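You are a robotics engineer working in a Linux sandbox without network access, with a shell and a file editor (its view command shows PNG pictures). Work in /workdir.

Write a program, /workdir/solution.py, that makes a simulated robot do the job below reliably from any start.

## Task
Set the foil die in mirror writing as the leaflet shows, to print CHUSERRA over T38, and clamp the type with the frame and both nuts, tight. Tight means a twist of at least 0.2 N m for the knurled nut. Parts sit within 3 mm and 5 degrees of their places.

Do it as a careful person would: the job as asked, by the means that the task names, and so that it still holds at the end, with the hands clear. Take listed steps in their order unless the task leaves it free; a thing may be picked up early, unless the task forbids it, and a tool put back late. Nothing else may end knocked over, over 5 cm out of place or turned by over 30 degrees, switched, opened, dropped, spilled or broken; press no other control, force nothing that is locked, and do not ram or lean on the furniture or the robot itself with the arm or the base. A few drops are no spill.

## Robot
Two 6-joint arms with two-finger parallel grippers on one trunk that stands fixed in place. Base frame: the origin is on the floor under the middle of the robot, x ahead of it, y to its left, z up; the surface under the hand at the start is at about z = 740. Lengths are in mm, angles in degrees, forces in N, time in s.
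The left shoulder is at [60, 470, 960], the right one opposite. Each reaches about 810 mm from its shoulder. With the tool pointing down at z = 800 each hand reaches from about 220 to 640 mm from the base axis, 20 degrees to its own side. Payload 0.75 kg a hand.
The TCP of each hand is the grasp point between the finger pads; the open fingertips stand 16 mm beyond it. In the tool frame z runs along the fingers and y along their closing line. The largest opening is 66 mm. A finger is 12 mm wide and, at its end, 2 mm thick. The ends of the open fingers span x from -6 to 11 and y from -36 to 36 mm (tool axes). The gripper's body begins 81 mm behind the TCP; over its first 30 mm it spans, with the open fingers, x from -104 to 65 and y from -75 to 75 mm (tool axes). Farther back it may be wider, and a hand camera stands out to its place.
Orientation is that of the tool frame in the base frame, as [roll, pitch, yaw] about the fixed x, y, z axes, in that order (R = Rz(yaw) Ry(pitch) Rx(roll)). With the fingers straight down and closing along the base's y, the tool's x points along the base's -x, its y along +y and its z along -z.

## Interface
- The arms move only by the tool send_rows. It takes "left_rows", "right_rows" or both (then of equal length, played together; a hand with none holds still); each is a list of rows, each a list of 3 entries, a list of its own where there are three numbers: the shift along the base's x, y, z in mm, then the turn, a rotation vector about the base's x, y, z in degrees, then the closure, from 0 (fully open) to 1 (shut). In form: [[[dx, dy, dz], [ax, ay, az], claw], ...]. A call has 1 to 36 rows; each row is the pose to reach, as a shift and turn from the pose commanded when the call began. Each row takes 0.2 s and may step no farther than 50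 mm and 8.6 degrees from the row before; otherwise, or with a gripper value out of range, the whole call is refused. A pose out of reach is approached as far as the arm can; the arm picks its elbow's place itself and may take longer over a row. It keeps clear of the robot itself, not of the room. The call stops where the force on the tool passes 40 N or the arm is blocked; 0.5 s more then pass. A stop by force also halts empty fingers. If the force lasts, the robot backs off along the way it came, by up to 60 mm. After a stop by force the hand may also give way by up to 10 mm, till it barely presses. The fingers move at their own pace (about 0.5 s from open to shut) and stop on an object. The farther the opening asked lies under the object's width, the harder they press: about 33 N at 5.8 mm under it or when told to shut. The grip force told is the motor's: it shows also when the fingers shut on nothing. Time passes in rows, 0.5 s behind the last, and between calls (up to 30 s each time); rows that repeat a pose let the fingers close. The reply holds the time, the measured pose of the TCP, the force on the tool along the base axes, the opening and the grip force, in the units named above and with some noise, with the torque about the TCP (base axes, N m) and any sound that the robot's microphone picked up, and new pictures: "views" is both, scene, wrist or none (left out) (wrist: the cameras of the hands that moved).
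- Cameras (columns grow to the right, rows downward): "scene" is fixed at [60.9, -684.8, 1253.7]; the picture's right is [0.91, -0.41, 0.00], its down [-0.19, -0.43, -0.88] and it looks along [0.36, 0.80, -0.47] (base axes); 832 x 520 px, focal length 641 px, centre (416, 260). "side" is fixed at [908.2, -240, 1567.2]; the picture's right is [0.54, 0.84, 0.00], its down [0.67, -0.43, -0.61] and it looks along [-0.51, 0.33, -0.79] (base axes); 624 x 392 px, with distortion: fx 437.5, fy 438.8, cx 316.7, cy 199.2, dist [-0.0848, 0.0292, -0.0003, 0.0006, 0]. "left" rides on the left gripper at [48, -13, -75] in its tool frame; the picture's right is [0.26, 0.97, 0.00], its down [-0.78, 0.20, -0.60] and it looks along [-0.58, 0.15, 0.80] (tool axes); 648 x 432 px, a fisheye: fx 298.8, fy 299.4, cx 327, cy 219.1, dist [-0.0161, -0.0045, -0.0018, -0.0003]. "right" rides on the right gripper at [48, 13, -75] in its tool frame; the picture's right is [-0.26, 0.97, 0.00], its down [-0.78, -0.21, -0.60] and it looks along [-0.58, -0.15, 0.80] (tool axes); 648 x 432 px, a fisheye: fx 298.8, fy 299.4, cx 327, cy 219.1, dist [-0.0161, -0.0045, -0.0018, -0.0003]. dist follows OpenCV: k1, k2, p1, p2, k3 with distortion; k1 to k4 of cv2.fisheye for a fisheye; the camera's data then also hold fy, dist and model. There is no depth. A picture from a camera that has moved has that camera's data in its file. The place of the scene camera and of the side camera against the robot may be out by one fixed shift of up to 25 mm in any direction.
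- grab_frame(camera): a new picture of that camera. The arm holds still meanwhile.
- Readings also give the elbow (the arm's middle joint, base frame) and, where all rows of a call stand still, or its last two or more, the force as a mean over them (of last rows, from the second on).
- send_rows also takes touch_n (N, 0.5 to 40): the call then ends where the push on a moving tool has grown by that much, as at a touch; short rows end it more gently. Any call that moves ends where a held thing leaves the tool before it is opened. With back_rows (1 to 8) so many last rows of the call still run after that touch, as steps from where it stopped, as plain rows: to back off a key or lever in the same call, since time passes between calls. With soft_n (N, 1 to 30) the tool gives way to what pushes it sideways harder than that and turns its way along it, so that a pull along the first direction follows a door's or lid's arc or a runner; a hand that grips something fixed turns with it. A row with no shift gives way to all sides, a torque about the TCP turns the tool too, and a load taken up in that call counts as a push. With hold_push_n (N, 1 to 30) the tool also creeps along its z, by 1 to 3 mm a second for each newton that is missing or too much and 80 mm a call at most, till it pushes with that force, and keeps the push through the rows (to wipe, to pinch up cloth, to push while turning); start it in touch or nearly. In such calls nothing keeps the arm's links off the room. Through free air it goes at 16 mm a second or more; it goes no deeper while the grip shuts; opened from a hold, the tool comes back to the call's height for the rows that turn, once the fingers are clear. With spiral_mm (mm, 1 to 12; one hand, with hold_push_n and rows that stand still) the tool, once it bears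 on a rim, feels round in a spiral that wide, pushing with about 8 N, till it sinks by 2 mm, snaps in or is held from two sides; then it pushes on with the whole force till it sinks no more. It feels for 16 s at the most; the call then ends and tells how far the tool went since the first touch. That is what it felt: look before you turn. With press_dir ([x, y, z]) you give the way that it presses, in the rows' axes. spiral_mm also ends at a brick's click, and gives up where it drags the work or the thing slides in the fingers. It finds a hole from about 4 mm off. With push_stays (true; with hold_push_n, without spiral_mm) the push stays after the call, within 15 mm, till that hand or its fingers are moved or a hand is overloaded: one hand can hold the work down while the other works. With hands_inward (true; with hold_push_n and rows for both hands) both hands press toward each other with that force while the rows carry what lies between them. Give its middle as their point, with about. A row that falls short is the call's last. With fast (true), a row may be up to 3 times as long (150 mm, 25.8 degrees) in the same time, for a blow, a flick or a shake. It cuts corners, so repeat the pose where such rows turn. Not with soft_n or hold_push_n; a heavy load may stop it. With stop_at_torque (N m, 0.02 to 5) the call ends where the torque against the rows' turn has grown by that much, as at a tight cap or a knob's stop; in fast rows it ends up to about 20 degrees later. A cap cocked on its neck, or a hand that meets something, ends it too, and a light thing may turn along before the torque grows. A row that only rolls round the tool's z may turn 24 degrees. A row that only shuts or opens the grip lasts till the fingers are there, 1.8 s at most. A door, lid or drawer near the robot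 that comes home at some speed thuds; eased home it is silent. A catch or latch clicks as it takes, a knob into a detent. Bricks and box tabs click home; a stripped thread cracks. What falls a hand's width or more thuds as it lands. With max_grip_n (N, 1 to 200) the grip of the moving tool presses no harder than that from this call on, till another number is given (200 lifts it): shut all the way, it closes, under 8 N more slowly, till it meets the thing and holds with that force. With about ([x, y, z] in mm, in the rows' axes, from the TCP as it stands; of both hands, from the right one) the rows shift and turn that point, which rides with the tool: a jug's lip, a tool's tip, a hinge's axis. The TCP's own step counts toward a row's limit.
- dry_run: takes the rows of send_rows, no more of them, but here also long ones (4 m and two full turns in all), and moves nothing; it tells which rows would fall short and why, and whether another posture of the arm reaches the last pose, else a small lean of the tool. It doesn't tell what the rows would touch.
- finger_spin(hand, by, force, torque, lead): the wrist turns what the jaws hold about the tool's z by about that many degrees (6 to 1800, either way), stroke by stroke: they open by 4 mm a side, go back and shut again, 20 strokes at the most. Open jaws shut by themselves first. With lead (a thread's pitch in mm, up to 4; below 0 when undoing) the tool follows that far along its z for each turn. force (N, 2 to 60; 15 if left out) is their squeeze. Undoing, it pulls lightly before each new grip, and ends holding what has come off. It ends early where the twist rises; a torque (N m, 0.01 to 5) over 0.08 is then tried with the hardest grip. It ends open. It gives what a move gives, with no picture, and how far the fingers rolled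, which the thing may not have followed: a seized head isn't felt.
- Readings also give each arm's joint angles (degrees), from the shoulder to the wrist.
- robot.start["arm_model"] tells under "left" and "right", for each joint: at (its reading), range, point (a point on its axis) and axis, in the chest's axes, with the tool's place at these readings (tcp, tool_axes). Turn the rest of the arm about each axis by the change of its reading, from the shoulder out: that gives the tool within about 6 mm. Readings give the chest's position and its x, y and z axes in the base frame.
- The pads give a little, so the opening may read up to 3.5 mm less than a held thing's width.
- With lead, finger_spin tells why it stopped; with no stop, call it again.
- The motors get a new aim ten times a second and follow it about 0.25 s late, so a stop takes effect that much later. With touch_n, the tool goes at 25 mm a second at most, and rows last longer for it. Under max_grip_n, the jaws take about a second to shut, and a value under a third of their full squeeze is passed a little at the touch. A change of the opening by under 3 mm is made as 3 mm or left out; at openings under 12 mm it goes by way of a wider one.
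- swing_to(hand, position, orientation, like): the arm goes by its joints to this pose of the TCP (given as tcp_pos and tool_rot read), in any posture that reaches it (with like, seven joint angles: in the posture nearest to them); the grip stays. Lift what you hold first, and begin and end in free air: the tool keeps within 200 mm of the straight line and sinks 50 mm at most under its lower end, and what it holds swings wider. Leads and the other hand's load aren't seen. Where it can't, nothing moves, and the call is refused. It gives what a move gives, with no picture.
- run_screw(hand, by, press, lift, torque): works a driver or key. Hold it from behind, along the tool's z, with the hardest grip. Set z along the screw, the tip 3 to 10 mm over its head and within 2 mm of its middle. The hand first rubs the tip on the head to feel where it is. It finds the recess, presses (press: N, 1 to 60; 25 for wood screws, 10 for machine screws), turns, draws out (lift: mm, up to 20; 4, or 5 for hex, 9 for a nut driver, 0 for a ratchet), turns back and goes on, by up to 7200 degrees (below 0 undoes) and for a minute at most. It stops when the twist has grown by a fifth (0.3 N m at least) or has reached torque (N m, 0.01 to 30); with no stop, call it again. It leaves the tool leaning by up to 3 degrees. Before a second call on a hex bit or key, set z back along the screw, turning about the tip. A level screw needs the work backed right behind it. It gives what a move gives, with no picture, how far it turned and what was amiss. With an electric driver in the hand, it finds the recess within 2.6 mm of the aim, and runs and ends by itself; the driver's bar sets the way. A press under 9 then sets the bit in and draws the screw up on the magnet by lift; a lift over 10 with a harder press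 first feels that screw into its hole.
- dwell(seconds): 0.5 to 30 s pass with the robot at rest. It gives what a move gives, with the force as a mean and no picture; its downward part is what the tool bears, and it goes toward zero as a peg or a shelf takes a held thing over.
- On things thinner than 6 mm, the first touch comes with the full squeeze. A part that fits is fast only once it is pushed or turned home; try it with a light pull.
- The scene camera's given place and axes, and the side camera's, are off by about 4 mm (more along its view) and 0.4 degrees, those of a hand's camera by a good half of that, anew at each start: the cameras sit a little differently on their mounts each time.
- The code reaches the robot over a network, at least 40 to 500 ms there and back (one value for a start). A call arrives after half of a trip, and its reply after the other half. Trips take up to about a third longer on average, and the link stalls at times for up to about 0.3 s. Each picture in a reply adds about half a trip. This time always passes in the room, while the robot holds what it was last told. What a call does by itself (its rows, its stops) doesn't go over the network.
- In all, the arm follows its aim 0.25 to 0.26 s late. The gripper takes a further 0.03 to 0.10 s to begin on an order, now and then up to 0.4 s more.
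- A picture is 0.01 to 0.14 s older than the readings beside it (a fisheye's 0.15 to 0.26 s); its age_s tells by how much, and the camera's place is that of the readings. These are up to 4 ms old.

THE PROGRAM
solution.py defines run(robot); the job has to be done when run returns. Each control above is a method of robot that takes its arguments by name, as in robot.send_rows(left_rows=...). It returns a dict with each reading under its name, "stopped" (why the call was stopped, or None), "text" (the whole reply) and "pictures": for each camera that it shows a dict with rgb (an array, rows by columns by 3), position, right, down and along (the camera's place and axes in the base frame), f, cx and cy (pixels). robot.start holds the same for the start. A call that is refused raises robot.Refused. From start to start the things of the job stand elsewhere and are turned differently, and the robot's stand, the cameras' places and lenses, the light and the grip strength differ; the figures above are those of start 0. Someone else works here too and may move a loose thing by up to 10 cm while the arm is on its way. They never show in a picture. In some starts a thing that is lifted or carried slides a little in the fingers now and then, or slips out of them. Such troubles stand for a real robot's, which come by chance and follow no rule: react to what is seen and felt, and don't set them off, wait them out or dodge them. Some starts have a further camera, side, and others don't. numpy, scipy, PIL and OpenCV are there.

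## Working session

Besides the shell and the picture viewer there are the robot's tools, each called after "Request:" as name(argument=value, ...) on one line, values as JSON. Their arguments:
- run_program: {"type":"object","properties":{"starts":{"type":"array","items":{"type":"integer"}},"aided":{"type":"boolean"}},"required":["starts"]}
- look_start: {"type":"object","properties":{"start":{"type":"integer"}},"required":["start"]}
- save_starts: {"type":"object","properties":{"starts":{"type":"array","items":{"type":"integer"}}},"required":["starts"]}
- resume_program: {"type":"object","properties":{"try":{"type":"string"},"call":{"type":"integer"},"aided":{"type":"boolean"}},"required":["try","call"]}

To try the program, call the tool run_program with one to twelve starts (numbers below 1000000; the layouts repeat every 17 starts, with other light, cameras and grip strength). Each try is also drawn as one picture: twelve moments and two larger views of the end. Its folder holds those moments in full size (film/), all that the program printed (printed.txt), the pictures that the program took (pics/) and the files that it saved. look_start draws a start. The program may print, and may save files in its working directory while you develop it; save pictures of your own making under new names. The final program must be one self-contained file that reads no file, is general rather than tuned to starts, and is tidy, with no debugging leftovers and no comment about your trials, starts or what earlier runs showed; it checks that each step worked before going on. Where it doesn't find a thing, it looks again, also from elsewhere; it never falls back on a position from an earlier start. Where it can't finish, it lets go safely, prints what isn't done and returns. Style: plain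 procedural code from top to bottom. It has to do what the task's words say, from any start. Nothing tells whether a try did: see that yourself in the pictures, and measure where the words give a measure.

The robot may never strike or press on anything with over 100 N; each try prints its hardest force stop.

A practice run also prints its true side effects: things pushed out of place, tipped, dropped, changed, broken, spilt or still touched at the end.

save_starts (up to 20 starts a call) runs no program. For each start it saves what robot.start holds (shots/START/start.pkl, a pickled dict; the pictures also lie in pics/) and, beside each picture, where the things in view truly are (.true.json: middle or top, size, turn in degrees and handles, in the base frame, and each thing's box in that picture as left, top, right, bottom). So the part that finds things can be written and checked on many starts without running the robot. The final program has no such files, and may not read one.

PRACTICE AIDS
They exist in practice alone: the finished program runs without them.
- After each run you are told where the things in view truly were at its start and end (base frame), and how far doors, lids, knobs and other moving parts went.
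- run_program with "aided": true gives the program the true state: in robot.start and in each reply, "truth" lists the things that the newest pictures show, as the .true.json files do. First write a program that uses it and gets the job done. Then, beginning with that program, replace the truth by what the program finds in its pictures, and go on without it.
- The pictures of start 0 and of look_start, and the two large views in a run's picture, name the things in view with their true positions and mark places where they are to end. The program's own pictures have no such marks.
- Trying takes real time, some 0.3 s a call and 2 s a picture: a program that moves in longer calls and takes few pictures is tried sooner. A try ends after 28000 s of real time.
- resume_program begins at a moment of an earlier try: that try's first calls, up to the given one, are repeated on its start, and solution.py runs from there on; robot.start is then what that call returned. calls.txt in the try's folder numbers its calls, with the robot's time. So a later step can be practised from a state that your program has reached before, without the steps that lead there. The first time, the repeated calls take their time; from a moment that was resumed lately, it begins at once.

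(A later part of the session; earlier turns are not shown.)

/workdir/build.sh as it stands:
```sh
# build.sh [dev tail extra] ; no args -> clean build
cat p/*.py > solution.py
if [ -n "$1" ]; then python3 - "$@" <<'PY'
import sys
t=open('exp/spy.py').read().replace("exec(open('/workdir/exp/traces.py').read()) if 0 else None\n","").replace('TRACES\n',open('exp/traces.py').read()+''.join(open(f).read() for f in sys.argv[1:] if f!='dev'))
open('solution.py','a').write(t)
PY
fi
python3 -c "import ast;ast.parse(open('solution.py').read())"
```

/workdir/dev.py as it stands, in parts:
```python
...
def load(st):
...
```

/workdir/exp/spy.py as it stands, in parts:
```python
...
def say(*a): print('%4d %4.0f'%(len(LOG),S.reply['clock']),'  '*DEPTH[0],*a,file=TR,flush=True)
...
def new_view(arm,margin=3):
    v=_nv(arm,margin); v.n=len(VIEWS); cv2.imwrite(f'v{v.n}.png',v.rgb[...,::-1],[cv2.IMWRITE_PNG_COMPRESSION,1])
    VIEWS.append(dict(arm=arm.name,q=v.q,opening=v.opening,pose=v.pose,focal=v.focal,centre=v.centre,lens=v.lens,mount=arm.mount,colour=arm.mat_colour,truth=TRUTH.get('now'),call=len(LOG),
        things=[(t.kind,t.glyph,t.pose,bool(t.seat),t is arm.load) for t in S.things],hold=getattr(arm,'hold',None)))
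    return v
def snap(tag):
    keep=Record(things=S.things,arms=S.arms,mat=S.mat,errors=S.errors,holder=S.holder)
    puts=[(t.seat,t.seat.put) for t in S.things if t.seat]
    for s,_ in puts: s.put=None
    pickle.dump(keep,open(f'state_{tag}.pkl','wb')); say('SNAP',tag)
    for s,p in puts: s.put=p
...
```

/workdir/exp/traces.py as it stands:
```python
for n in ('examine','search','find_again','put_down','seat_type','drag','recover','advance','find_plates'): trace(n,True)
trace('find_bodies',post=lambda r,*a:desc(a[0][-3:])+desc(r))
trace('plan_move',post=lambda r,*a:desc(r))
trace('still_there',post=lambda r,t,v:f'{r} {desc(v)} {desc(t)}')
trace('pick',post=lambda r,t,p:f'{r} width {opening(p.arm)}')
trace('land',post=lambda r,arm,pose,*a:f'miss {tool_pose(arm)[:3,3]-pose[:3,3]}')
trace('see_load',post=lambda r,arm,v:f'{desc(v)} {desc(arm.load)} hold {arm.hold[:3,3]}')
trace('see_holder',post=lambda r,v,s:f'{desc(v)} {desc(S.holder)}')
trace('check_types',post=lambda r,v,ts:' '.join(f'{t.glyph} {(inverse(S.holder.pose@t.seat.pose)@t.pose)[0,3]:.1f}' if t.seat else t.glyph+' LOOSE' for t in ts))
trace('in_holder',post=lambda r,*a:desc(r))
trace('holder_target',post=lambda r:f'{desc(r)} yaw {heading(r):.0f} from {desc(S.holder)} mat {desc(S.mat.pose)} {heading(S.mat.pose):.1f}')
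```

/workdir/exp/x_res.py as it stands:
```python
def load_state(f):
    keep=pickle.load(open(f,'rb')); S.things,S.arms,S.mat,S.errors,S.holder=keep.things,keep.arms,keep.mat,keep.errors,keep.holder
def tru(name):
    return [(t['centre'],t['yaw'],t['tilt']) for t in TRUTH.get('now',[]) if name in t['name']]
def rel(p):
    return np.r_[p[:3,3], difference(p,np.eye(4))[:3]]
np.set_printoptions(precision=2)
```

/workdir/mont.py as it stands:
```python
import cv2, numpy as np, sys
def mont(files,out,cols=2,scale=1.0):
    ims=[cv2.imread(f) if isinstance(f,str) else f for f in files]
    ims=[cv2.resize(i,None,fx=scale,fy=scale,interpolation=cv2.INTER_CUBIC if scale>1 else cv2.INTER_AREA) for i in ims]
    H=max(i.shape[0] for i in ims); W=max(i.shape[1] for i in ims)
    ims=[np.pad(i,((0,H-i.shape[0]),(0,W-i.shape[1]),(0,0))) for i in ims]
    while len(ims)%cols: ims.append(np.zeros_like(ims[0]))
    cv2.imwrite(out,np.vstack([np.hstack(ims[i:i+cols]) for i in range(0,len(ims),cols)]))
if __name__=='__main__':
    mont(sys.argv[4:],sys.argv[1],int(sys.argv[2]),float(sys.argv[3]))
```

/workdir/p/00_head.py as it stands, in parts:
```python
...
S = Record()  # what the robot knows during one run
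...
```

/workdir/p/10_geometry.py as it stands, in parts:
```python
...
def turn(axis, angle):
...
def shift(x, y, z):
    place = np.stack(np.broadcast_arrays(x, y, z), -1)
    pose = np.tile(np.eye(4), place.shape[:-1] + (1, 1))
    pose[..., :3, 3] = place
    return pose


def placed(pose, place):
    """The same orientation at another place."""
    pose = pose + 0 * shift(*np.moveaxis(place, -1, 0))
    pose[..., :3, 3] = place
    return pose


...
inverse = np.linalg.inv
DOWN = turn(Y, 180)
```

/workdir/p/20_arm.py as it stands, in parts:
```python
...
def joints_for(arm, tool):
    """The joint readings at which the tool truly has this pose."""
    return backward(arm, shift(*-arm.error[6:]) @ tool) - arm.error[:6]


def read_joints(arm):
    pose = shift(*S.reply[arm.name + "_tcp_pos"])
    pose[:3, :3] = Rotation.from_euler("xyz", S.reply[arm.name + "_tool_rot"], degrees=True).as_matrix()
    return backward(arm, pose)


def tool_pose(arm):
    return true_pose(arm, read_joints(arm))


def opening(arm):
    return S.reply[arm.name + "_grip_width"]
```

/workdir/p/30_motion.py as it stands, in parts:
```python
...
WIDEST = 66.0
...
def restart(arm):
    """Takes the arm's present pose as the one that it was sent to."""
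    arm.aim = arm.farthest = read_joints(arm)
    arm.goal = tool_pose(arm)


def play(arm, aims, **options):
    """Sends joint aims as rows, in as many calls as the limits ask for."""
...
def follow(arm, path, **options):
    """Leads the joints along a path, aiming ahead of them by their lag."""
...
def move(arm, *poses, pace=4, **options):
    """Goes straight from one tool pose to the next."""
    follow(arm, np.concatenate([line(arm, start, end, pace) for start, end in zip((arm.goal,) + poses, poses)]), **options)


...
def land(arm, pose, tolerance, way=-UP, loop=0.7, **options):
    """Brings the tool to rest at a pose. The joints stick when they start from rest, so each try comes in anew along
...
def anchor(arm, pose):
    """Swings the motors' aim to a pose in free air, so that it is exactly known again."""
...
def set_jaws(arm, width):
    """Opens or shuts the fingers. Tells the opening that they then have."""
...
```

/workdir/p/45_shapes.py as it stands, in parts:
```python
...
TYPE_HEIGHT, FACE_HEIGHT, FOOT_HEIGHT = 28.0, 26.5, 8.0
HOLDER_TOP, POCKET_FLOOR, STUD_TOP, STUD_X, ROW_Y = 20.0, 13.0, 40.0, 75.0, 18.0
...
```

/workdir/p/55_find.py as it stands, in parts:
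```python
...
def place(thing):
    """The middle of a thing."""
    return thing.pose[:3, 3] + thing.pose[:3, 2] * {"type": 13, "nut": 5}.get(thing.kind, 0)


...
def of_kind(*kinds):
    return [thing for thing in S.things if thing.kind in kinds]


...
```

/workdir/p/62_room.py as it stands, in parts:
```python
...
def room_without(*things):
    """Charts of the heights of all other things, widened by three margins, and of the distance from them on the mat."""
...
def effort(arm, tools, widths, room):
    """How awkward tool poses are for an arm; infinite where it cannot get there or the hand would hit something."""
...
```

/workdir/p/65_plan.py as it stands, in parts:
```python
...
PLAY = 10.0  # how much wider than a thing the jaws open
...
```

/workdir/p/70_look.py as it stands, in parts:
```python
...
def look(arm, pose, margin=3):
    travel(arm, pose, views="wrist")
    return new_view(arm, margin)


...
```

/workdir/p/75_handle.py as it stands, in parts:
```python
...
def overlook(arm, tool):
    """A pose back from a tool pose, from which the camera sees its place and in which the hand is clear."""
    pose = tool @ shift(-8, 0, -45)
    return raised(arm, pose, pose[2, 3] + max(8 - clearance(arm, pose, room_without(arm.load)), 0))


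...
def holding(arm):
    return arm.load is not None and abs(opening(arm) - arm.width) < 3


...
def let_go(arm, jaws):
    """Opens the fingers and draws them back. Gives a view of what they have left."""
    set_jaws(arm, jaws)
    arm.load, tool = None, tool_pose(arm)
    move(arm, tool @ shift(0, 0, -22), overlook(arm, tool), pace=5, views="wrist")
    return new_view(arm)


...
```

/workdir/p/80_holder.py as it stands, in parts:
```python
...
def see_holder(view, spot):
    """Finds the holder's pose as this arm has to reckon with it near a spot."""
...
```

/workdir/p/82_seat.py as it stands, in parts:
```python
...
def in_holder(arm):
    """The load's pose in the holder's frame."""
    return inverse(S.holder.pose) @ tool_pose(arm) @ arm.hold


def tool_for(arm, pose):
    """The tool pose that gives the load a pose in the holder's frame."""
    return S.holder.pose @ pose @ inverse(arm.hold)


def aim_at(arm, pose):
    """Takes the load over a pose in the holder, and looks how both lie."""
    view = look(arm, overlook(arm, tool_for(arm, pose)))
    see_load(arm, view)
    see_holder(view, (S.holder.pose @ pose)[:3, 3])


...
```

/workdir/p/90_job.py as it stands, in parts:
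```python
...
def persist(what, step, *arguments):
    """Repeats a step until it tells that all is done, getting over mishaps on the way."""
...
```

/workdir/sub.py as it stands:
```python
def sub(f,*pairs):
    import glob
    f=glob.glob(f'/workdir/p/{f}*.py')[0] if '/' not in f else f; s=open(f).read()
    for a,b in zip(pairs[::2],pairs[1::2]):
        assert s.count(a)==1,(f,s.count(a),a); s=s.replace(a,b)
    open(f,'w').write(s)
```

```bash
cd /workdir; python3 - <<'E'
import pickle
LOG=pickle.load(open('runs/017_start5/log.pkl','rb'))[0]
for i,(k,kw,r) in enumerate(LOG[:70]):
    if 'spiral_mm' in kw: print(i,[l[:260] for l in r['text'].split('\n') if not l.startswith(('right','left_j','left_e','chest','truth','left_g','left_fi','clock'))][:9]); print()
print([t for t in LOG[0][2].get('truth',[]) if 'nut' in t['name']][:1]); print(LOG[0][2].keys())
E
```

```text
9 ['left_tcp_pos: [412.1, 82.3, 785.5]', 'left_tool_rot: [179.3, 0.4, 75.8]', 'left_force: [-1.5, 0.4, 1.1]', 'left_mean force: [3.31, -2.66, 7.74]', 'left_wrist_torque: [0.23, -0.16, 0.02]', "left joints allow a turn about the tool's z of: [110.0, -230.0]", 'the left tool went since the first touch: [-3.9, 1.8, -20.7]', 'stopped in row 2 (left hand): it sank and bears again, or is held from two sides; the commanded pose is now the measured one']

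24 ['left_tcp_pos: [412.1, 82.1, 784.8]', 'left_tool_rot: [179.3, 0.6, 75.9]', 'left_force: [-1.1, -0.6, 1.8]', 'left_mean force: [0.73, 0.16, 7.15]', 'left_wrist_torque: [0.11, -0.3, 0.03]', "left joints allow a turn about the tool's z of: [110.0, -230.0]", 'the left tool went since the first touch: [-3.0, 1.2, -20.6]', 'stopped in row 2 (left hand): it sank and bears again, or is held from two sides; the commanded pose is now the measured one']

33 ['left_tcp_pos: [413.1, 80.4, 784.8]', 'left_tool_rot: [179.9, 0.1, 75.8]', 'left_force: [-1.9, 1.1, 2.0]', 'left_mean force: [0.03, 0.62, 7.14]', 'left_wrist_torque: [-0.12, -0.54, -0.02]', "left joints allow a turn about the tool's z of: [110.0, -230.0]", 'the left tool went since the first touch: [-0.6, 0.6, -18.7]', 'stopped in row 2 (left hand): it sank and bears again, or is held from two sides; the commanded pose is now the measured one']

49 ['left_tcp_pos: [412.6, 76.0, 802.6]', 'left_tool_rot: [179.4, 0.1, 76.2]', 'left_force: [3.3, 2.7, 8.6]', 'left_mean force: [-0.02, 2.93, 8.75]', 'left_wrist_torque: [0.14, -0.19, -0.23]', "left joints allow a turn about the tool's z of: [120.0, -230.0]", 'the left tool went since the first touch: [0.0, -3.6, -0.8]']

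57 ['left_tcp_pos: [407.7, 66.3, 802.5]', 'left_tool_rot: [179.3, 0.8, 76.5]', 'left_force: [-0.2, 2.5, 9.6]', 'left_mean force: [0.43, 0.47, 8.38]', 'left_wrist_torque: [-0.02, 0.18, 0.15]', "left joints allow a turn about the tool's z of: [120.0, -230.0]", 'the left tool went since the first touch: [-1.1, -5.2, -0.8]']

65 ['left_tcp_pos: [407.6, 66.9, 801.5]', 'left_tool_rot: [179.1, 1.0, 76.4]', 'left_force: [-5.1, 4.3, 4.2]', 'left_mean force: [0.93, 0.58, 8.32]', 'left_wrist_torque: [-0.54, -0.21, -0.02]', "left joints allow a turn about the tool's z of: [120.0, -230.0]", 'the left tool went since the first touch: [2.9, -2.0, -1.4]']

[{'name': 'knurled nut', 'centre': [357.0, 148.0, 753.0], 'size': [26.0, 26.0, 10.0], 'yaw': -38.0, 'tilt': 0, 'foot_top_z': [748.0, 758.0]}]
dict_keys(['stopped', 'text', 'clock', 'left_tcp_pos', 'left_tool_rot', 'left_force', 'left_wrist_torque', 'left_grip_width', 'left_finger_force', 'left_joint angles', 'left_elbow', 'right_tcp_pos', 'right_tool_rot', 'right_force', 'right_wrist_torque', 'right_grip_width', 'right_finger_force', 'right_joint angles', 'right_elbow', "left joints allow a turn about the tool's z of", 'chest position', 'chest axes', 'truth'])
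```

```bash
cd /workdir; cat > p/84_clamp.py <<'E'
# ---------------------------------------------------------------- clamping

FRAME_SEAT = POCKET_FLOOR + FOOT_HEIGHT
NUT_SEAT = FRAME_SEAT + 8
THREAD_START = STUD_TOP - 4


def clamp_seats():
    """The places of the frame and of the two nuts, these at the top of their threads."""
    frame = shift(0, 0, FRAME_SEAT)
    seats = [Record(kind="frame", name="the frame", glyph=None, width=60, tilt=20, put=seat_frame, pose=frame, ways=frame[None, None])]
    for x in (STUD_X, -STUD_X):
        nut = shift(x, 0, THREAD_START)
        seats.append(Record(kind="nut", name="a nut", glyph=None, width=25, tilt=10, put=seat_nut, pose=nut,
                            ways=nut @ turn(Z, np.arange(0, 360, 30))[:, None]))
    return seats


def feel_in(arm):
    """Lets the hand feel round for the hole and push the load home."""
    S.reply = S.robot.send_rows(**{arm.name + "_rows": [[[0, 0, 0], [0, 0, 0], arm.closure]] * 2},
                                hold_push_n=5, spiral_mm=3, press_dir=[0, 0, -1])
    restart(arm)
    arm.astray = True


def put_over_studs(arm, pose):
    """Lowers the load over the studs to a pose in the holder. Tells whether it got there; if not, it is lifted again."""
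    over = placed(pose, np.r_[pose[:2, 3], STUD_TOP + 7])
    land(arm, tool_for(arm, over), 0.9)
    move(arm, tool_for(arm, shift(0, 0, -14) @ over), pace=1.5)
    if in_holder(arm)[2, 3] > STUD_TOP - 2.5:
        feel_in(arm)
    else:
        move(arm, tool_for(arm, shift(0, 0, -2) @ pose), pace=2)
    if in_holder(arm)[2, 3] < pose[2, 3] + 1.8 and holding(arm):
        return True
    move(arm, tool_for(arm, shift(0, 0, 25) @ over))
    return False


def seat_frame(arm, seat):
    frame = arm.load
    aim_at(arm, shift(0, 45, 0) @ seat.pose)
    if not put_over_studs(arm, seat.pose):
        return False
    frame.pose, frame.seat = S.holder.pose @ seat.pose, seat
    view = let_go(arm, WIDEST)
    return True


def seat_nut(arm, seat):
    nut = arm.load
    ways = seat.ways[:, 0]
    pose = ways[effort(arm, tool_for(arm, ways), 25 + PLAY, room_without(nut)).argmin()]
    aim_at(arm, pose)
    if not put_over_studs(arm, pose):
        return False
    nut.pose, nut.seat = S.holder.pose @ seat.pose, seat
    view = let_go(arm, 25 + PLAY)
    return True


E
python3 - <<'E'
from sub import sub
sub('62','''    room = room_without(arm.load)
    for height''','''    if arm.astray:
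        anchor(arm, arm.goal)
    room = room_without(arm.load)
    for height''')
E
cat > exp/x_n1.py <<'E'
def do_job():
    load_state('/workdir/runs/016_start5/state_frameover.pkl')
    seats=clamp_seats(); arm=S.arms[0]
    say('FRAME',seat_frame(arm,seats[0]),tru('frame'))
    snap('frame')
    for seat in seats[1:]:
        persist('nut',fill,seat); say('NUT',tru('nut'))
    snap('nuts')
    nut=[t for t in S.things if t.seat is seats[1]][0]
    yaws=np.arange(0,360,7.5); base=S.holder.pose@shift(STUD_X,0,NUT_SEAT+5)
    tools=base@turn(Z,yaws[:,None]-np.arange(0,91,22.5))@DOWN@shift(0,0,-14)
    cost=np.array([effort(a,tools,33,room_without(nut)).mean(1) for a in S.arms]); say('COST',cost)
    i,j=np.unravel_index(cost.argmin(),cost.shape); arm=S.arms[i]; set_jaws(arm,33)
    view=look(arm,overlook(arm,tools[j,0])); see_holder(view,place(nut))
    tool=S.holder.pose@shift(STUD_X,0,THREAD_START+5)@turn(Z,yaws[j])@DOWN@shift(0,0,-14)
    land(arm,shift(0,0,16)@tool,0.9); move(arm,tool,pace=3)
    snap('turn')
    for k in range(40):
        w=set_jaws(arm,0); q=joints_for(arm,tool); q0=read_joints(arm); st=None
        try: follow(arm,q+np.outer(np.arange(1,13)/12,[0,0,0,0,0,-90*arm.side]),stop_at_torque=0.3,views='wrist')
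        except Mishap as e: st=str(e)[:70]
        q1=read_joints(arm); w1=opening(arm); tq=S.reply[arm.name+'_wrist_torque']
        if k%6==0 or st: new_view(arm)
        say('STROKE',k,w,w1,'turned %.1f'%(q1-q0)[5],'lag %.1f'%(arm.aim-q1)[5],tq,(inverse(S.holder.pose)@tool_pose(arm)@shift(0,0,14))[:3,3],tru('nut')[:2],tru('frame'),st)
        if st: break
        set_jaws(arm,33); tool=shift(0,0,-0.3)@tool
        follow(arm,joints_for(arm,tool)+np.outer(1-np.arange(1,13)/12,[0,0,0,0,0,-90*arm.side]))
    let_go(arm,35); say(tru('nut'))
E
bash build.sh dev exp/x_res.py exp/x_n1.py
```

```text
(no output)
```

Request:
resume_program(try="016_start5", call=378, aided=true)

```text
start 5: the program ran to its end; ended at 2016 s after 225 calls; force stops 1, the hardest at 40 N; side effects: none; picture: runs/018_start5/film.png
truly, at the start (base frame, mm): type holder middle [437.0, 80.0, 768.0], turned -90.0 degrees; letter c type middle [511.0, 99.0, 762.0], turned 134.0 degrees; letter h type middle [379.0, 235.0, 762.0], turned -136.0 degrees; letter u type middle [351.0, 17.0, 762.0], turned -154.0 degrees; letter s type middle [338.0, 354.0, 762.0], turned 120.0 degrees; letter e type middle [527.0, 168.0, 762.0], turned 100.0 degrees; letter r type middle [301.0, 61.0, 747.0], turned -180.0 degrees; letter r type middle [332.0, -59.0, 762.0], turned 166.0 degrees; letter a type middle [313.0, -207.0, 754.0], turned -166.0 degrees; letter t type middle [470.0, -42.0, 762.0], turned 9.0 degrees; figure three type middle [382.0, 316.0, 762.0], turned -157.0 degrees; figure eight type middle [547.0, 39.0, 762.0], turned 9.0 degrees; clamp frame middle [546.0, 269.0, 752.0], turned -147.0 degrees; knurled nut middle [357.0, 148.0, 753.0], turned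 -38.0 degrees; knurled nut middle [359.0, -198.0, 753.0], turned -164.0 degrees; figure six type middle [422.0, -65.0, 762.0], turned -90.0 degrees
truly, at the end (base frame, mm): type holder middle [404.0, 99.0, 768.0], turned -117.0 degrees; letter c type middle [397.0, 47.0, 775.0], turned -118.0 degrees; letter h type middle [405.0, 61.0, 775.0], turned -117.0 degrees; letter u type middle [411.0, 75.0, 775.0], turned -117.0 degrees; letter s type middle [417.0, 87.0, 775.0], turned -117.0 degrees; letter e type middle [423.0, 98.0, 775.0], turned -117.0 degrees; letter r type middle [436.0, 123.0, 775.0], turned -117.0 degrees; letter r type middle [430.0, 110.0, 775.0], turned -117.0 degrees; letter a type middle [443.0, 136.0, 775.0], turned -117.0 degrees; letter t type middle [382.0, 96.0, 775.0], turned -117.0 degrees; figure three type middle [388.0, 107.0, 775.0], turned -117.0 degrees; figure eight type middle [393.0, 118.0, 775.0], turned -117.0 degrees; clamp frame middle [404.0, 99.0, 773.0], turned -117.0 degrees; knurled nut middle [369.0, 32.0, 782.0], turned 105.0 degrees; knurled nut middle [438.0, 166.0, 789.0], turned -124.0 degrees; letter o type middle [422.0, 319.0, 762.0], turned -90.0 degrees
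```

```bash
cd /workdir; cat runs/018_start5/trace.txt | sed -E 's/ +/ /g; s/\[ /[/g; s/ \]/]/g; s/\.0,/,/g' | grep -v "land ->\|find_bodies -> .*\[\]" | cut -c1-250
```

```text
 1 1378 see_load -> v0 <frame [455.39 62.73 817.82] yaw -106.5 lean 0 |frame d[-1.61 -1.27 -0.18] yaw -107 tilt 1> hold [0.71 -0.06 17.84] 
 1 1378 see_holder -> v0 <holder [412.53 85.01 767.52] yaw -106.6 lean 0 |holder d[-1.47 -0.99 -0.48] yaw -106 tilt 0> 
 3 1386 in_holder -> [-0.51 -0.57 32.33] 
 4 1389 in_holder -> [0.18 1.09 21.93] 
 6 1394 FRAME True [([415, 86, 773.0], -106, 0)]
 6 1394 SNAP frame
 6 1394 advance <nut [355.59 146.94 753.06] yaw 29.0 lean 0 |nut d[-1.41 -1.06 0.06] yaw -38 tilt 0> seat a nut
 6 1394 plan_move -> plan(left w25 j35.0 th0 tw0 SEAT) 
 8 1401 still_there -> True v2 <nut [355.08 146.74 753.1] yaw 29.0 lean 0 |nut d[-1.92 -1.26 0.1] yaw -38 tilt 0> 
 17 1432 pick -> True width 24.8 (20s)
 18 1436 see_load -> v3 <nut [391.58 6.48 836.91] yaw -46.4 lean 0 |nut d[-1.42 -0.52 0.91] yaw -114 tilt 1> hold [2.13 -0.05 18.01] 
 18 1436 see_holder -> v3 <holder [412.98 84.87 767.18] yaw -106.5 lean 0 |holder d[-1.02 -1.13 -0.82] yaw -106 tilt 0> 
 23 1455 in_holder -> [74.94 0.12 37.69] 
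 24 1455 STOPPED stopped in row 2 (left hand): the force on the tool passed its limit at 40 N (the readings are from after the stop); the commanded pose is now the measured one
 24 1468 in_holder -> [74.78 -0.08 36.26] 
 26 1473 NUT [([393, 15, 789.0], -129, 0), ([359, -198, 753.0], -164, 0)]
 26 1473 advance <nut [358.29 -199.17 752.99] yaw -13.8 lean 0 |nut d[-0.71 -1.17 -0.01] yaw -164 tilt 0> seat a nut
 26 1473 plan_move -> plan(right w25 j35.0 th0 tw0 put) (5s)
 30 1490 still_there -> True v5 <nut [358.46 -199.54 753.03] yaw -13.8 lean 0 |nut d[-0.54 -1.54 0.03] yaw -164 tilt 0> 
 36 1509 pick -> True width 24.0 (18s)
 36 1509 put_down right plan(right w25 j35.0 th0 tw0 put)
 37 1513 see_load -> v6 <nut [375.11 -33.42 799.94] yaw 0.3 lean 1 |nut d[-0.89 -2.42 0.94] yaw -149 tilt 1> hold [3.3 -0.09 17.66] 
 41 1524 still_there -> True v7 <nut [370.51 -38.52 753.07] yaw 0.1 lean 0 |nut d[-0.49 -1.52 0.07] yaw -141 tilt 0> 
 41 1524 advance <nut [370.51 -38.52 753.07] yaw 0.1 lean 0 |nut d[-0.49 -1.52 0.07] yaw -141 tilt 0> seat a nut
 41 1524 plan_move -> plan(left w25 j35.0 th10 tw0 SEAT) 
 43 1536 still_there -> True v8 <nut [369.34 -38.32 753.1] yaw 0.1 lean 0 |nut d[-1.66 -1.32 0.1] yaw -141 tilt 0> 
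 48 1551 pick -> True width 24.8 (15s)
 49 1555 see_load -> v9 <nut [434.82 154.95 832.03] yaw 43.4 lean 0 |nut d[-1.18 -1.05 1.03] yaw -97 tilt 0> hold [3.88 -0.02 17.93] 
 49 1555 see_holder -> v9 <holder [412.87 85. 767.82] yaw -106.3 lean 0 |holder d[-1.13 -1. -0.18] yaw -106 tilt 0> 
 53 1570 in_holder -> [-74.41 1.32 37.6] 
 54 1587 in_holder -> [-74.56 1.37 36.65] 
 56 1594 NUT [([393, 15, 789.0], -129, 0), ([436, 158, 789.0], -113, 0)]
 56 1594 SNAP nuts
 56 1594 COST [[inf 0.75 0.52 inf inf inf inf inf inf inf inf inf inf inf inf inf inf inf inf inf inf inf inf 0.51 0.34 0.38 0.42 0.67 inf inf inf inf inf inf inf inf inf inf inf
 inf inf inf inf inf inf inf inf inf]
 [inf inf inf inf inf inf inf inf inf inf inf inf inf inf inf inf inf inf inf inf inf inf inf inf inf inf inf inf inf inf inf inf inf inf inf inf inf inf inf
 inf inf inf inf inf inf inf inf inf]]
 59 1602 see_holder -> v11 <holder [412.64 84.82 767.67] yaw -106.3 lean 0 |holder d[-2.36 -1.18 -0.33] yaw -106 tilt 0> 
 62 1612 SNAP turn
 64 1617 STROKE 0 23.2 23.2 turned -89.6 lag -0.4 [0.52, 0.3, 0.08] [74.7 -0.83 38.28] [([393, 14, 789.0], 141, 0), ([436, 158, 789.0], -113, 0)] [([415, 86, 773.0], -106, 0)] None
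 68 1627 STROKE 1 23.2 23.2 turned -89.9 lag -0.3 [0.27, 0.14, 0.04] [74.75 -1.46 36.99] [([393, 14, 789.0], 52, 0), ([436, 158, 789.0], -113, 0)] [([415, 86, 773.0], -107, 0)] None
 72 1636 STROKE 2 23.2 23.2 turned -90.0 lag -0.1 [0.34, 0.03, 0.02] [74.87 -0.7 35.79] [([392, 15, 788.0], -38, 0), ([436, 158, 789.0], -113, 0)] [([415, 86, 773.0], -107, 0)] None
 76 1646 STROKE 3 23.2 23.2 turned -89.9 lag -0.3 [0.07, -0.16, 0.05] [74.99 -1.16 32.78] [([392, 15, 788.0], -128, 0), ([436, 158, 789.0], -114, 0)] [([414, 86, 773.0], -107, 0)] None
 80 1655 STROKE 4 23.2 23.2 turned -89.5 lag -0.5 [0.16, 0.09, 0.09] [75.11 -1.69 32.4] [([391, 15, 788.0], 142, 0), ([436, 158, 789.0], -114, 0)] [([414, 86, 773.0], -107, 0)] None
 84 1665 STROKE 5 23.2 23.2 turned -90.0 lag -0.2 [-0.09, -0.23, 0.03] [74.88 -4.79 31.23] [([390, 15, 788.0], 52, 0), ([436, 158, 789.0], -114, 0)] [([413, 87, 773.0], -108, 0)] None
 88 1675 STROKE 6 23.2 23.2 turned -89.8 lag -0.2 [0.25, 0.05, 0.04] [75.18 -3.12 31.93] [([390, 15, 787.0], -37, 0), ([436, 158, 789.0], -114, 0)] [([413, 86, 773.0], -108, 0)] None
 92 1684 STROKE 7 23.2 23.2 turned -89.2 lag -0.4 [-0.27, -0.34, 0.05] [75.05 -5.83 31.45] [([390, 15, 787.0], -127, 0), ([436, 158, 789.0], -114, 0)] [([413, 87, 773.0], -108, 0)] None
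 96 1694 STROKE 8 23.2 23.2 turned -89.7 lag -0.3 [-0.15, -0.28, 0.06] [75.25 -6.09 31.15] [([390, 15, 787.0], 144, 0), ([436, 158, 789.0], -114, 0)] [([413, 87, 773.0], -108, 1)] None
 100 1703 STROKE 9 23.3 23.3 turned -89.4 lag -0.6 [0.38, 0.37, 0.1] [75.16 -4.61 31.84] [([390, 15, 786.0], 54, 0), ([436, 158, 789.0], -114, 0)] [([413, 87, 773.0], -107, 0)] None
 104 1713 STROKE 10 23.2 23.2 turned -89.2 lag -0.7 [-0.35, -0.17, 0.06] [75.27 -6.79 31.25] [([390, 15, 786.0], -36, 0), ([436, 158, 789.0], -114, 0)] [([413, 87, 773.0], -108, 1)] None
 108 1723 STROKE 11 23.3 23.3 turned -89.2 lag -0.7 [0.17, 0.24, 0.11] [75.18 -5.58 31.15] [([390, 15, 786.0], -126, 0), ([436, 158, 789.0], -114, 0)] [([413, 87, 773.0], -108, 1)] None
 112 1733 STROKE 12 23.2 23.1 turned -89.6 lag -0.5 [-0.27, -0.26, 0.1] [75.3 -9.54 30.7] [([389, 15, 785.0], 146, 0), ([436, 158, 789.0], -115, 0)] [([412, 87, 774.0], -109, 1)] None
 116 1743 STROKE 13 23.3 23.3 turned -89.3 lag -0.6 [0.48, 0.37, 0.05] [75.48 -7.44 31.07] [([389, 15, 785.0], 54, 0), ([436, 158, 789.0], -115, 0)] [([412, 87, 773.0], -108, 1)] None
 120 1754 STROKE 14 0.0 0.0 turned -89.4 lag -0.5 [-0.07, -0.17, 0.03] [91.38 -13.84 32.16] [([383, 19, 785.0], 61, 0), ([436, 160, 789.0], -117, 0)] [([410, 90, 773.0], -111, 0)] None
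 124 1764 STROKE 15 0.0 0.0 turned -90.1 lag -0.3 [-0.07, 0.19, 0.15] [88.79 -9.31 34.43] [([383, 21, 785.0], 73, 0), ([437, 161, 789.0], -118, 0)] [([410, 92, 773.0], -111, 0)] None
 128 1774 STROKE 16 0.0 0.0 turned -89.8 lag -0.4 [0.22, 0.31, 0.09] [87.51 -6.67 35.6] [([383, 22, 785.0], 79, 0), ([437, 162, 789.0], -118, 0)] [([410, 92, 773.0], -111, 0)] None
 132 1784 STROKE 17 0.0 0.0 turned -89.2 lag -0.9 [-0.33, -0.18, 0.13] [87.19 -6.2 35.59] [([382, 23, 785.0], 71, 0), ([437, 162, 789.0], -118, 0)] [([410, 93, 773.0], -111, 0)] None
 136 1793 STROKE 18 0.0 0.0 turned -89.5 lag -0.8 [0.12, 0.03, 0.1] [82.58 -3.33 31.97] [([376, 28, 785.0], 45, 0), ([438, 165, 789.0], -121, 0)] [([408, 96, 773.0], -114, 0)] None
 140 1803 STROKE 19 0.0 0.0 turned -89.3 lag -0.6 [-0.39, -0.14, 0.09] [73.72 -0.05 31.08] [([370, 33, 785.0], 48, 0), ([438, 166, 789.0], -124, 0)] [([405, 99, 773.0], -117, 0)] None
 144 1813 STROKE 20 0.0 0.0 turned -89.6 lag -0.5 [-0.38, -0.19, 0.06] [73.91 -0.43 31.69] [([370, 33, 785.0], -36, 0), ([438, 166, 789.0], -124, 0)] [([404, 99, 773.0], -117, 0)] None
 148 1823 STROKE 21 0.0 0.0 turned -89.6 lag -0.3 [-0.39, -0.16, 0.06] [75.6 -0.62 30.78] [([370, 33, 784.0], -123, 0), ([438, 166, 789.0], -124, 0)] [([404, 99, 774.0], -117, 1)] None
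 152 1833 STROKE 22 0.0 0.0 turned -89.3 lag -0.6 [-0.16, -0.04, 0.04] [74.99 -0.4 30.48] [([370, 33, 784.0], 149, 0), ([438, 166, 789.0], -124, 0)] [([404, 99, 774.0], -117, 1)] None
 156 1843 STROKE 23 0.0 0.0 turned -89.5 lag -0.5 [0, -0.07, 0.02] [74.84 -0.22 30.57] [([370, 33, 784.0], 64, 0), ([438, 166, 789.0], -124, 0)] [([404, 100, 774.0], -117, 1)] None
 160 1852 STROKE 24 0.0 0.0 turned -89.4 lag -0.6 [0.07, 0.13, 0.06] [75.49 0.16 30.88] [([370, 33, 784.0], -1, 0), ([438, 166, 789.0], -124, 0)] [([404, 99, 774.0], -117, 1)] None
 164 1863 STROKE 25 0.0 0.0 turned -89.7 lag -0.3 [-0.23, -0.24, 0.02] [75.18 -0.22 30.48] [([370, 33, 783.0], -76, 0), ([438, 166, 789.0], -124, 0)] [([404, 99, 774.0], -117, 1)] None
 168 1872 STROKE 26 0.0 0.0 turned -89.1 lag -0.7 [0.12, 0.18, 0.08] [74.32 -0.31 31.39] [([370, 33, 783.0], -145, 0), ([438, 166, 789.0], -124, 0)] [([404, 99, 773.0], -118, 0)] None
 172 1882 STROKE 27 0.0 0.0 turned -89.9 lag -0.2 [-0.29, -0.33, 0.0] [74.61 -0.57 31.49] [([370, 33, 783.0], 151, 0), ([438, 166, 789.0], -124, 0)] [([404, 99, 773.0], -117, 0)] None
 176 1892 STROKE 28 0.0 0.0 turned -90.0 lag -0.1 [-0.3, -0.29, 0.0] [74.46 -0.7 31.49] [([370, 33, 783.0], 90, 0), ([438, 166, 789.0], -124, 0)] [([404, 99, 773.0], -117, 0)] None
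 180 1902 STROKE 29 0.0 0.0 turned -89.9 lag -0.1 [-0.31, -0.3, -0.02] [75.54 -0.04 30.78] [([370, 32, 783.0], 35, 0), ([438, 166, 789.0], -124, 0)] [([404, 99, 774.0], -117, 1)] None
 184 1911 STROKE 30 0.0 0.0 turned -89.5 lag -0.2 [0.19, 0.05, 0.05] [76.02 0.57 30.47] [([370, 32, 782.0], -34, 0), ([438, 166, 789.0], -124, 0)] [([404, 98, 774.0], -117, 1)] None
 188 1921 STROKE 31 0.0 0.0 turned -89.9 lag 0.1 [-0.26, -0.29, 0.01] [74.61 0.31 30.58] [([370, 32, 782.0], -66, 0), ([438, 166, 789.0], -124, 0)] [([404, 98, 774.0], -117, 1)] None
 192 1930 STROKE 32 0.0 0.0 turned -89.9 lag -0.1 [0.11, 0.05, 0.02] [75.67 0.34 30.97] [([370, 32, 782.0], -122, 0), ([438, 166, 789.0], -124, 0)] [([404, 98, 774.0], -117, 1)] None
 196 1940 STROKE 33 0.0 0.0 turned -89.7 lag -0.2 [0.16, 0.2, 0.07] [75.44 -0.14 30.57] [([370, 32, 782.0], -170, 0), ([438, 166, 789.0], -124, 0)] [([404, 98, 774.0], -117, 1)] None
 200 1950 STROKE 34 0.0 0.0 turned -89.8 lag -0.1 [-0.11, -0.14, 0.04] [75.88 0.42 30.57] [([370, 32, 782.0], 173, 0), ([438, 166, 789.0], -124, 0)] [([404, 98, 774.0], -117, 1)] None
 204 1959 STROKE 35 0.0 0.0 turned -89.9 lag 0.0 [0.21, 0.08, 0.02] [75. 0.86 30.58] [([370, 32, 782.0], 135, 0), ([438, 166, 789.0], -124, 0)] [([404, 98, 774.0], -117, 1)] None
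 208 1969 STROKE 36 0.0 0.0 turned -89.5 lag -0.4 [0.39, 0.4, 0.11] [75.33 0.78 30.37] [([370, 32, 782.0], 125, 0), ([438, 166, 789.0], -124, 0)] [([404, 98, 774.0], -117, 1)] None
 212 1980 STROKE 37 0.0 0.0 turned -89.9 lag -0.1 [0.4, 0.19, 0.02] [75.55 0.74 30.77] [([370, 32, 782.0], 106, 0), ([438, 166, 789.0], -124, 0)] [([404, 99, 774.0], -117, 1)] None
 216 1989 STROKE 38 0.0 0.0 turned -89.6 lag -0.3 [0.2, 0.08, 0.05] [76.12 0.38 30.37] [([370, 32, 782.0], 106, 0), ([438, 166, 789.0], -124, 0)] [([404, 99, 774.0], -117, 1)] None
 220 2000 STROKE 39 0.0 0.0 turned -90.3 lag -0.2 [0.27, 0.09, 0.04] [76.11 0.7 30.67] [([370, 32, 782.0], 104, 0), ([438, 166, 789.0], -124, 0)] [([404, 99, 774.0], -117, 1)] None
 224 2010 [([369, 32, 782.0], 105, 0), ([438, 166, 789.0], -124, 0)]
```

```bash
cd /workdir; python3 - <<'E'
from sub import sub
sub('30','''        arm.direction = np.where((q - arm.farthest) * arm.direction < -0.15, -arm.direction, arm.direction)
''','''        arm.direction = np.where(np.abs(q - arm.farthest) > 0.15, np.sign(q - arm.farthest), arm.direction)
''')
E
grep -n "" runs/018_start5/calls.txt | sed -n '433,435p'
cat > exp/x_n2.py <<'E'
def do_job():
    load_state('/workdir/runs/018_start5/state_nuts.pkl')
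    for nut in of_kind('nut'):
      done=0
      for rnd in range(6):
        yaws=np.arange(0,360,7.5); base=S.holder.pose@shift(nut.seat.pose[0,3],0,NUT_SEAT+6.5)
        tools=base@turn(Z,yaws[:,None]-np.arange(0,91,22.5))@DOWN@shift(0,0,-14)
        cost=np.array([effort(a,tools,33,room_without(nut)).mean(1) for a in S.arms])
        i,j=np.unravel_index(cost.argmin(),cost.shape); arm=S.arms[i]; set_jaws(arm,33)
        view=look(arm,overlook(arm,tools[j,0])); see_holder(view,place(nut))
        tool=S.holder.pose@shift(nut.seat.pose[0,3],0,NUT_SEAT+7.5)@turn(Z,yaws[j])@DOWN@shift(0,0,-14)
        land(arm,shift(0,0,16)@tool,0.9); move(arm,tool,pace=3)
        q=read_joints(arm); arm.farthest=q; arm.direction=np.zeros(6); st=None
        for k in range(8):
            w=set_jaws(arm,0); q0=read_joints(arm)
            try: follow(arm,q+np.outer(np.arange(1,13)/12,[0,0,0,0,0,-90*arm.side]),stop_at_torque=0.3,views='none')
            except Mishap as e: st=str(e)[:100]
            q1=read_joints(arm); w1=opening(arm); tq=S.reply[arm.name+'_wrist_torque']
            say('STROKE',k,w,w1,'turned %.1f'%(q1-q0)[5],'lag %.1f'%(arm.aim-q1)[5],tq,(inverse(S.holder.pose)@tool_pose(arm)@shift(0,0,14))[:3,3],st or '')
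            if st: break
            set_jaws(arm,33)
            follow(arm,q+np.outer(1-np.arange(1,13)/12,[0,0,0,0,0,-90*arm.side]))
        if st and done:
            for k in range(8):
                play(arm,[arm.aim+[0,0,0,0,0,-1.0*arm.side]]*3); say('STEP','lag %.1f'%(arm.aim-read_joints(arm))[5],read_joints(arm)[5],opening(arm),S.reply[arm.name+'_wrist_torque'])
        let_go(arm,35); say(tru('nut'),tru('frame'),tru('holder'))
        done+=bool(st)
        if done==2: break
E
bash build.sh dev exp/x_res.py exp/x_n2.py
```

```text
433:433 1589.9 s send_rows
434:434 1593.7 s send_rows
435:435 1595.1 s send_rows
```

Request:
resume_program(try="018_start5", call=434, aided=true)

```text
start 5: the program ran to its end; ended at 1989 s after 158 calls; force stops 1, the hardest at 40 N; side effects: none; picture: runs/019_start5/film.png
truly, at the start (base frame, mm): type holder middle [437.0, 80.0, 768.0], turned -90.0 degrees; letter c type middle [511.0, 99.0, 762.0], turned 134.0 degrees; letter h type middle [379.0, 235.0, 762.0], turned -136.0 degrees; letter u type middle [351.0, 17.0, 762.0], turned -154.0 degrees; letter s type middle [338.0, 354.0, 762.0], turned 120.0 degrees; letter e type middle [527.0, 168.0, 762.0], turned 100.0 degrees; letter r type middle [301.0, 61.0, 747.0], turned -180.0 degrees; letter r type middle [332.0, -59.0, 762.0], turned 166.0 degrees; letter a type middle [313.0, -207.0, 754.0], turned -166.0 degrees; letter t type middle [470.0, -42.0, 762.0], turned 9.0 degrees; figure three type middle [382.0, 316.0, 762.0], turned -157.0 degrees; figure eight type middle [547.0, 39.0, 762.0], turned 9.0 degrees; clamp frame middle [546.0, 269.0, 752.0], turned -147.0 degrees; knurled nut middle [357.0, 148.0,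 753.0], turned -38.0 degrees; knurled nut middle [359.0, -198.0, 753.0], turned -164.0 degrees; figure six type middle [422.0, -65.0, 762.0], turned -90.0 degrees
truly, at the end (base frame, mm): type holder middle [416.0, 83.0, 768.0], turned -105.0 degrees; letter c type middle [421.0, 29.0, 775.0], turned -105.0 degrees; letter h type middle [425.0, 44.0, 775.0], turned -104.0 degrees; letter u type middle [429.0, 58.0, 775.0], turned -105.0 degrees; letter s type middle [432.0, 72.0, 775.0], turned -104.0 degrees; letter e type middle [435.0, 84.0, 775.0], turned -105.0 degrees; letter r type middle [442.0, 111.0, 775.0], turned -105.0 degrees; letter r type middle [439.0, 98.0, 775.0], turned -105.0 degrees; letter a type middle [446.0, 126.0, 775.0], turned -105.0 degrees; letter t type middle [396.0, 75.0, 775.0], turned -105.0 degrees; figure three type middle [399.0, 88.0, 775.0], turned -105.0 degrees; figure eight type middle [402.0, 100.0, 775.0], turned -105.0 degrees; clamp frame middle [417.0, 83.0, 773.0], turned -105.0 degrees; knurled nut middle [398.0, 11.0, 781.0], turned 97.0 degrees; knurled nut middle [435.0, 156.0, 789.0], turned -111.0 degrees; letter o type middle [422.0, 319.0, 762.0], turned -90.0 degrees
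Not done: the holder is not where it was
```

```bash
cd /workdir; cat runs/019_start5/trace.txt | sed -E 's/ +/ /g; s/\[ /[/g; s/ \]/]/g; s/\.0,/,/g' | grep -v "land ->\|find_bodies -> .*\[\]" | cut -c1-230; cd runs/019_start5; ls v*.png; python3 ../../mont.py ../../v/m.png 3 1.0 v0.png v1.png v8.png v9.png $(ls v*.png | sort -V | tail -2)
```

```text
 3 1602 see_holder -> v0 <holder [412.94 84.91 767.61] yaw -106.3 lean 0 |holder d[-2.06 -1.09 -0.39] yaw -106 tilt 0> 
 11 1628 STROKE 0 23.2 23.2 turned -89.8 lag -0.5 [-0.31, -0.07, 0.07] [74.69 -1.02 36.16] 
 15 1638 STROKE 1 23.2 23.2 turned -89.5 lag -0.5 [-0.54, -0.2, 0.08] [74.69 -1.9 37.27] 
 19 1648 STROKE 2 23.2 23.2 turned -89.7 lag -0.4 [-0.25, -0.36, 0.03] [74.99 -2.22 37.97] 
 23 1657 STROKE 3 23.2 23.2 turned -89.3 lag -0.6 [0.3, 0.4, 0.07] [74.94 -2.42 38.96] 
 27 1666 STROKE 4 23.2 23.2 turned -89.5 lag -0.5 [0.47, 0.29, 0.08] [75.18 -2.89 38.17] 
 31 1676 STROKE 5 23.2 23.2 turned -89.5 lag -0.4 [0.34, 0.28, 0.13] [75.29 -2.55 38.77] 
 35 1686 STROKE 6 23.3 23.3 turned -89.4 lag -0.5 [-0.57, -0.19, 0.07] [75.32 -3.11 35.78] 
 39 1695 STROKE 7 23.3 23.3 turned -89.5 lag -0.3 [-0.04, -0.08, 0.09] [75.36 -3.18 34.78] 
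 43 1705 [([391, 15, 787.0], -126, 0), ([436, 158, 789.0], -114, 0)] [([414, 86, 773.0], -107, 0)] [([414, 86, 768.0], -107, 0)]
 45 1707 see_holder -> v2 <holder [411.73 85.03 767.64] yaw -107.1 lean 0 |holder d[-2.27 -0.97 -0.36] yaw -107 tilt 0> 
 50 1723 STROKE 0 23.3 23.3 turned -90.0 lag -0.3 [0.15, -0.01, 0.07] [74.81 0.17 35.1] 
 54 1732 STROKE 1 23.3 23.3 turned -90.0 lag -0.3 [-0.2, -0.32, 0.06] [74.82 -0.56 33.81] 
 58 1742 STROKE 2 23.3 23.3 turned -89.4 lag -0.5 [-0.15, -0.05, 0.09] [74.98 -1.19 35.52] 
 62 1752 STROKE 3 23.3 23.3 turned -89.2 lag -0.9 [-0.23, -0.1, 0.09] [74.98 -1.26 35.01] 
 66 1762 STROKE 4 23.4 23.4 turned -89.2 lag -0.8 [-0.44, -0.23, 0.1] [75.02 -1.82 35.12] 
 70 1772 STROKE 5 23.4 23.4 turned -89.7 lag -0.6 [0.33, 0.31, 0.1] [75.12 -1.47 35.72] 
 74 1782 STROKE 6 23.4 23.4 turned -89.7 lag -0.5 [-0.05, 0.09, 0.11] [75.24 -2.19 35.13] 
 78 1792 STROKE 7 23.4 23.3 turned -89.7 lag -0.4 [0.42, 0.32, 0.06] [75.06 -1.16 35.91] 
 82 1802 [([390, 15, 784.0], -126, 0), ([436, 158, 789.0], -114, 0)] [([413, 86, 773.0], -108, 0)] [([413, 86, 768.0], -108, 0)]
 84 1804 see_holder -> v4 <holder [411.24 84.96 767.46] yaw -107.6 lean 0 |holder d[-1.76 -1.04 -0.54] yaw -108 tilt 0> 
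 88 1816 STROKE 0 23.4 23.3 turned -90.2 lag -0.3 [0.3, 0.37, 0.07] [74.88 -0.51 37.18] 
 92 1826 STROKE 1 23.3 23.3 turned -89.7 lag -0.6 [-0.06, 0.1, 0.03] [74.87 -0.04 37.97] 
 96 1836 STROKE 2 23.3 23.3 turned -89.9 lag -0.4 [-0.16, -0.04, 0.06] [74.96 0.43 37.26] 
 100 1846 STROKE 3 23.3 23.3 turned -89.8 lag -0.5 [0.29, 0.35, 0.07] [74.91 0.42 37.86] 
 104 1856 STROKE 4 23.3 23.3 turned -90.0 lag -0.4 [-0.32, -0.03, 0.04] [74.92 0.06 38.17] 
 108 1866 STROKE 5 23.3 23.3 turned -90.1 lag -0.2 [-0.24, -0.05, 0.08] [75.14 0.12 39.07] 
 112 1876 STROKE 6 23.3 23.3 turned -90.0 lag -0.4 [-0.09, 0.12, 0.05] [74.93 0.86 38.75] 
 116 1885 STROKE 7 23.2 23.2 turned -89.8 lag -0.5 [-0.31, -0.25, 0.02] [74.96 1.08 38.55] 
 120 1895 [([391, 15, 782.0], -128, 0), ([436, 158, 789.0], -114, 0)] [([414, 86, 773.0], -108, 0)] [([413, 86, 768.0], -107, 0)]
 122 1898 see_holder -> v6 <holder [411.69 84.86 767.51] yaw -107.4 lean 0 |holder d[-1.31 -1.14 -0.49] yaw -107 tilt 0> 
 131 1929 STROKE 0 23.2 23.2 turned -89.6 lag -0.5 [-0.16, -0.3, 0.05] [75.06 -1.1 37.34] 
 135 1935 STOPPED stopped in row 14 (left hand): the held thing left the tool; the commanded pose is now the measured one
 135 1941 STROKE 1 23.2 0.0 turned -89.7 lag 0.0 [-0.22, -0.21, -0.04] [76.8 -6.27 37.49] stopped in row 14 (left hand): the held thing left the tool; the commanded pose is now the measured 
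 137 1946 [([399, 11, 781.0], 97, 0), ([435, 156, 789.0], -111, 0)] [([418, 83, 774.0], -104, 1)] [([417, 83, 768.0], -104, 0)]
 140 1953 see_holder -> v8 <holder [411.82 85.9 767.23] yaw -106.8 lean 0 |holder d[-5.18 2.9 -0.77] yaw -104 tilt 0> 
 144 1961 STOPPED stopped in row 6 (left hand): the held thing left the tool; the commanded pose is now the measured one
 144 1963 STROKE 0 7.3 0.0 turned -35.5 lag 0.0 [-0.18, -0.1, 0.03] [75.61 4.16 43.37] stopped in row 6 (left hand): the held thing left the tool; the commanded pose is now the measured o
 145 1965 STEP lag -0.1 93.96334112824773 0.0 [0.03, -0.05, 0.04]
 146 1966 STEP lag -0.2 93.048366482049 0.0 [0.04, -0.05, 0.01]
 147 1967 STEP lag -0.0 91.92980008429507 0.0 [-0.11, -0.17, 0.01]
 148 1969 STEP lag -0.1 91.01977847076964 0.0 [-0.08, -0.17, 0.03]
 149 1970 STEP lag -0.2 90.10420900053356 0.0 [-0.08, -0.14, -0.01]
 150 1972 STEP lag -0.1 88.98472987607387 0.0 [0.05, -0.06, 0.01]
 151 1973 STEP lag -0.3 88.17075175423436 0.0 [0.19, 0.01, 0.02]
 152 1974 STEP lag -0.0 86.9250473946227 0.0 [0.03, -0.04, 0.0]
 154 1979 [([398, 11, 781.0], 97, 0), ([435, 156, 789.0], -111, 0)] [([417, 83, 773.0], -105, 1)] [([416, 83, 768.0], -105, 0)]
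 157 1985 see_holder raises Mishap('the holder is not where it was')
v0.png
v1.png
v10.png
v2.png
v3.png
v4.png
v5.png
v6.png
v7.png
v8.png
v9.png
```

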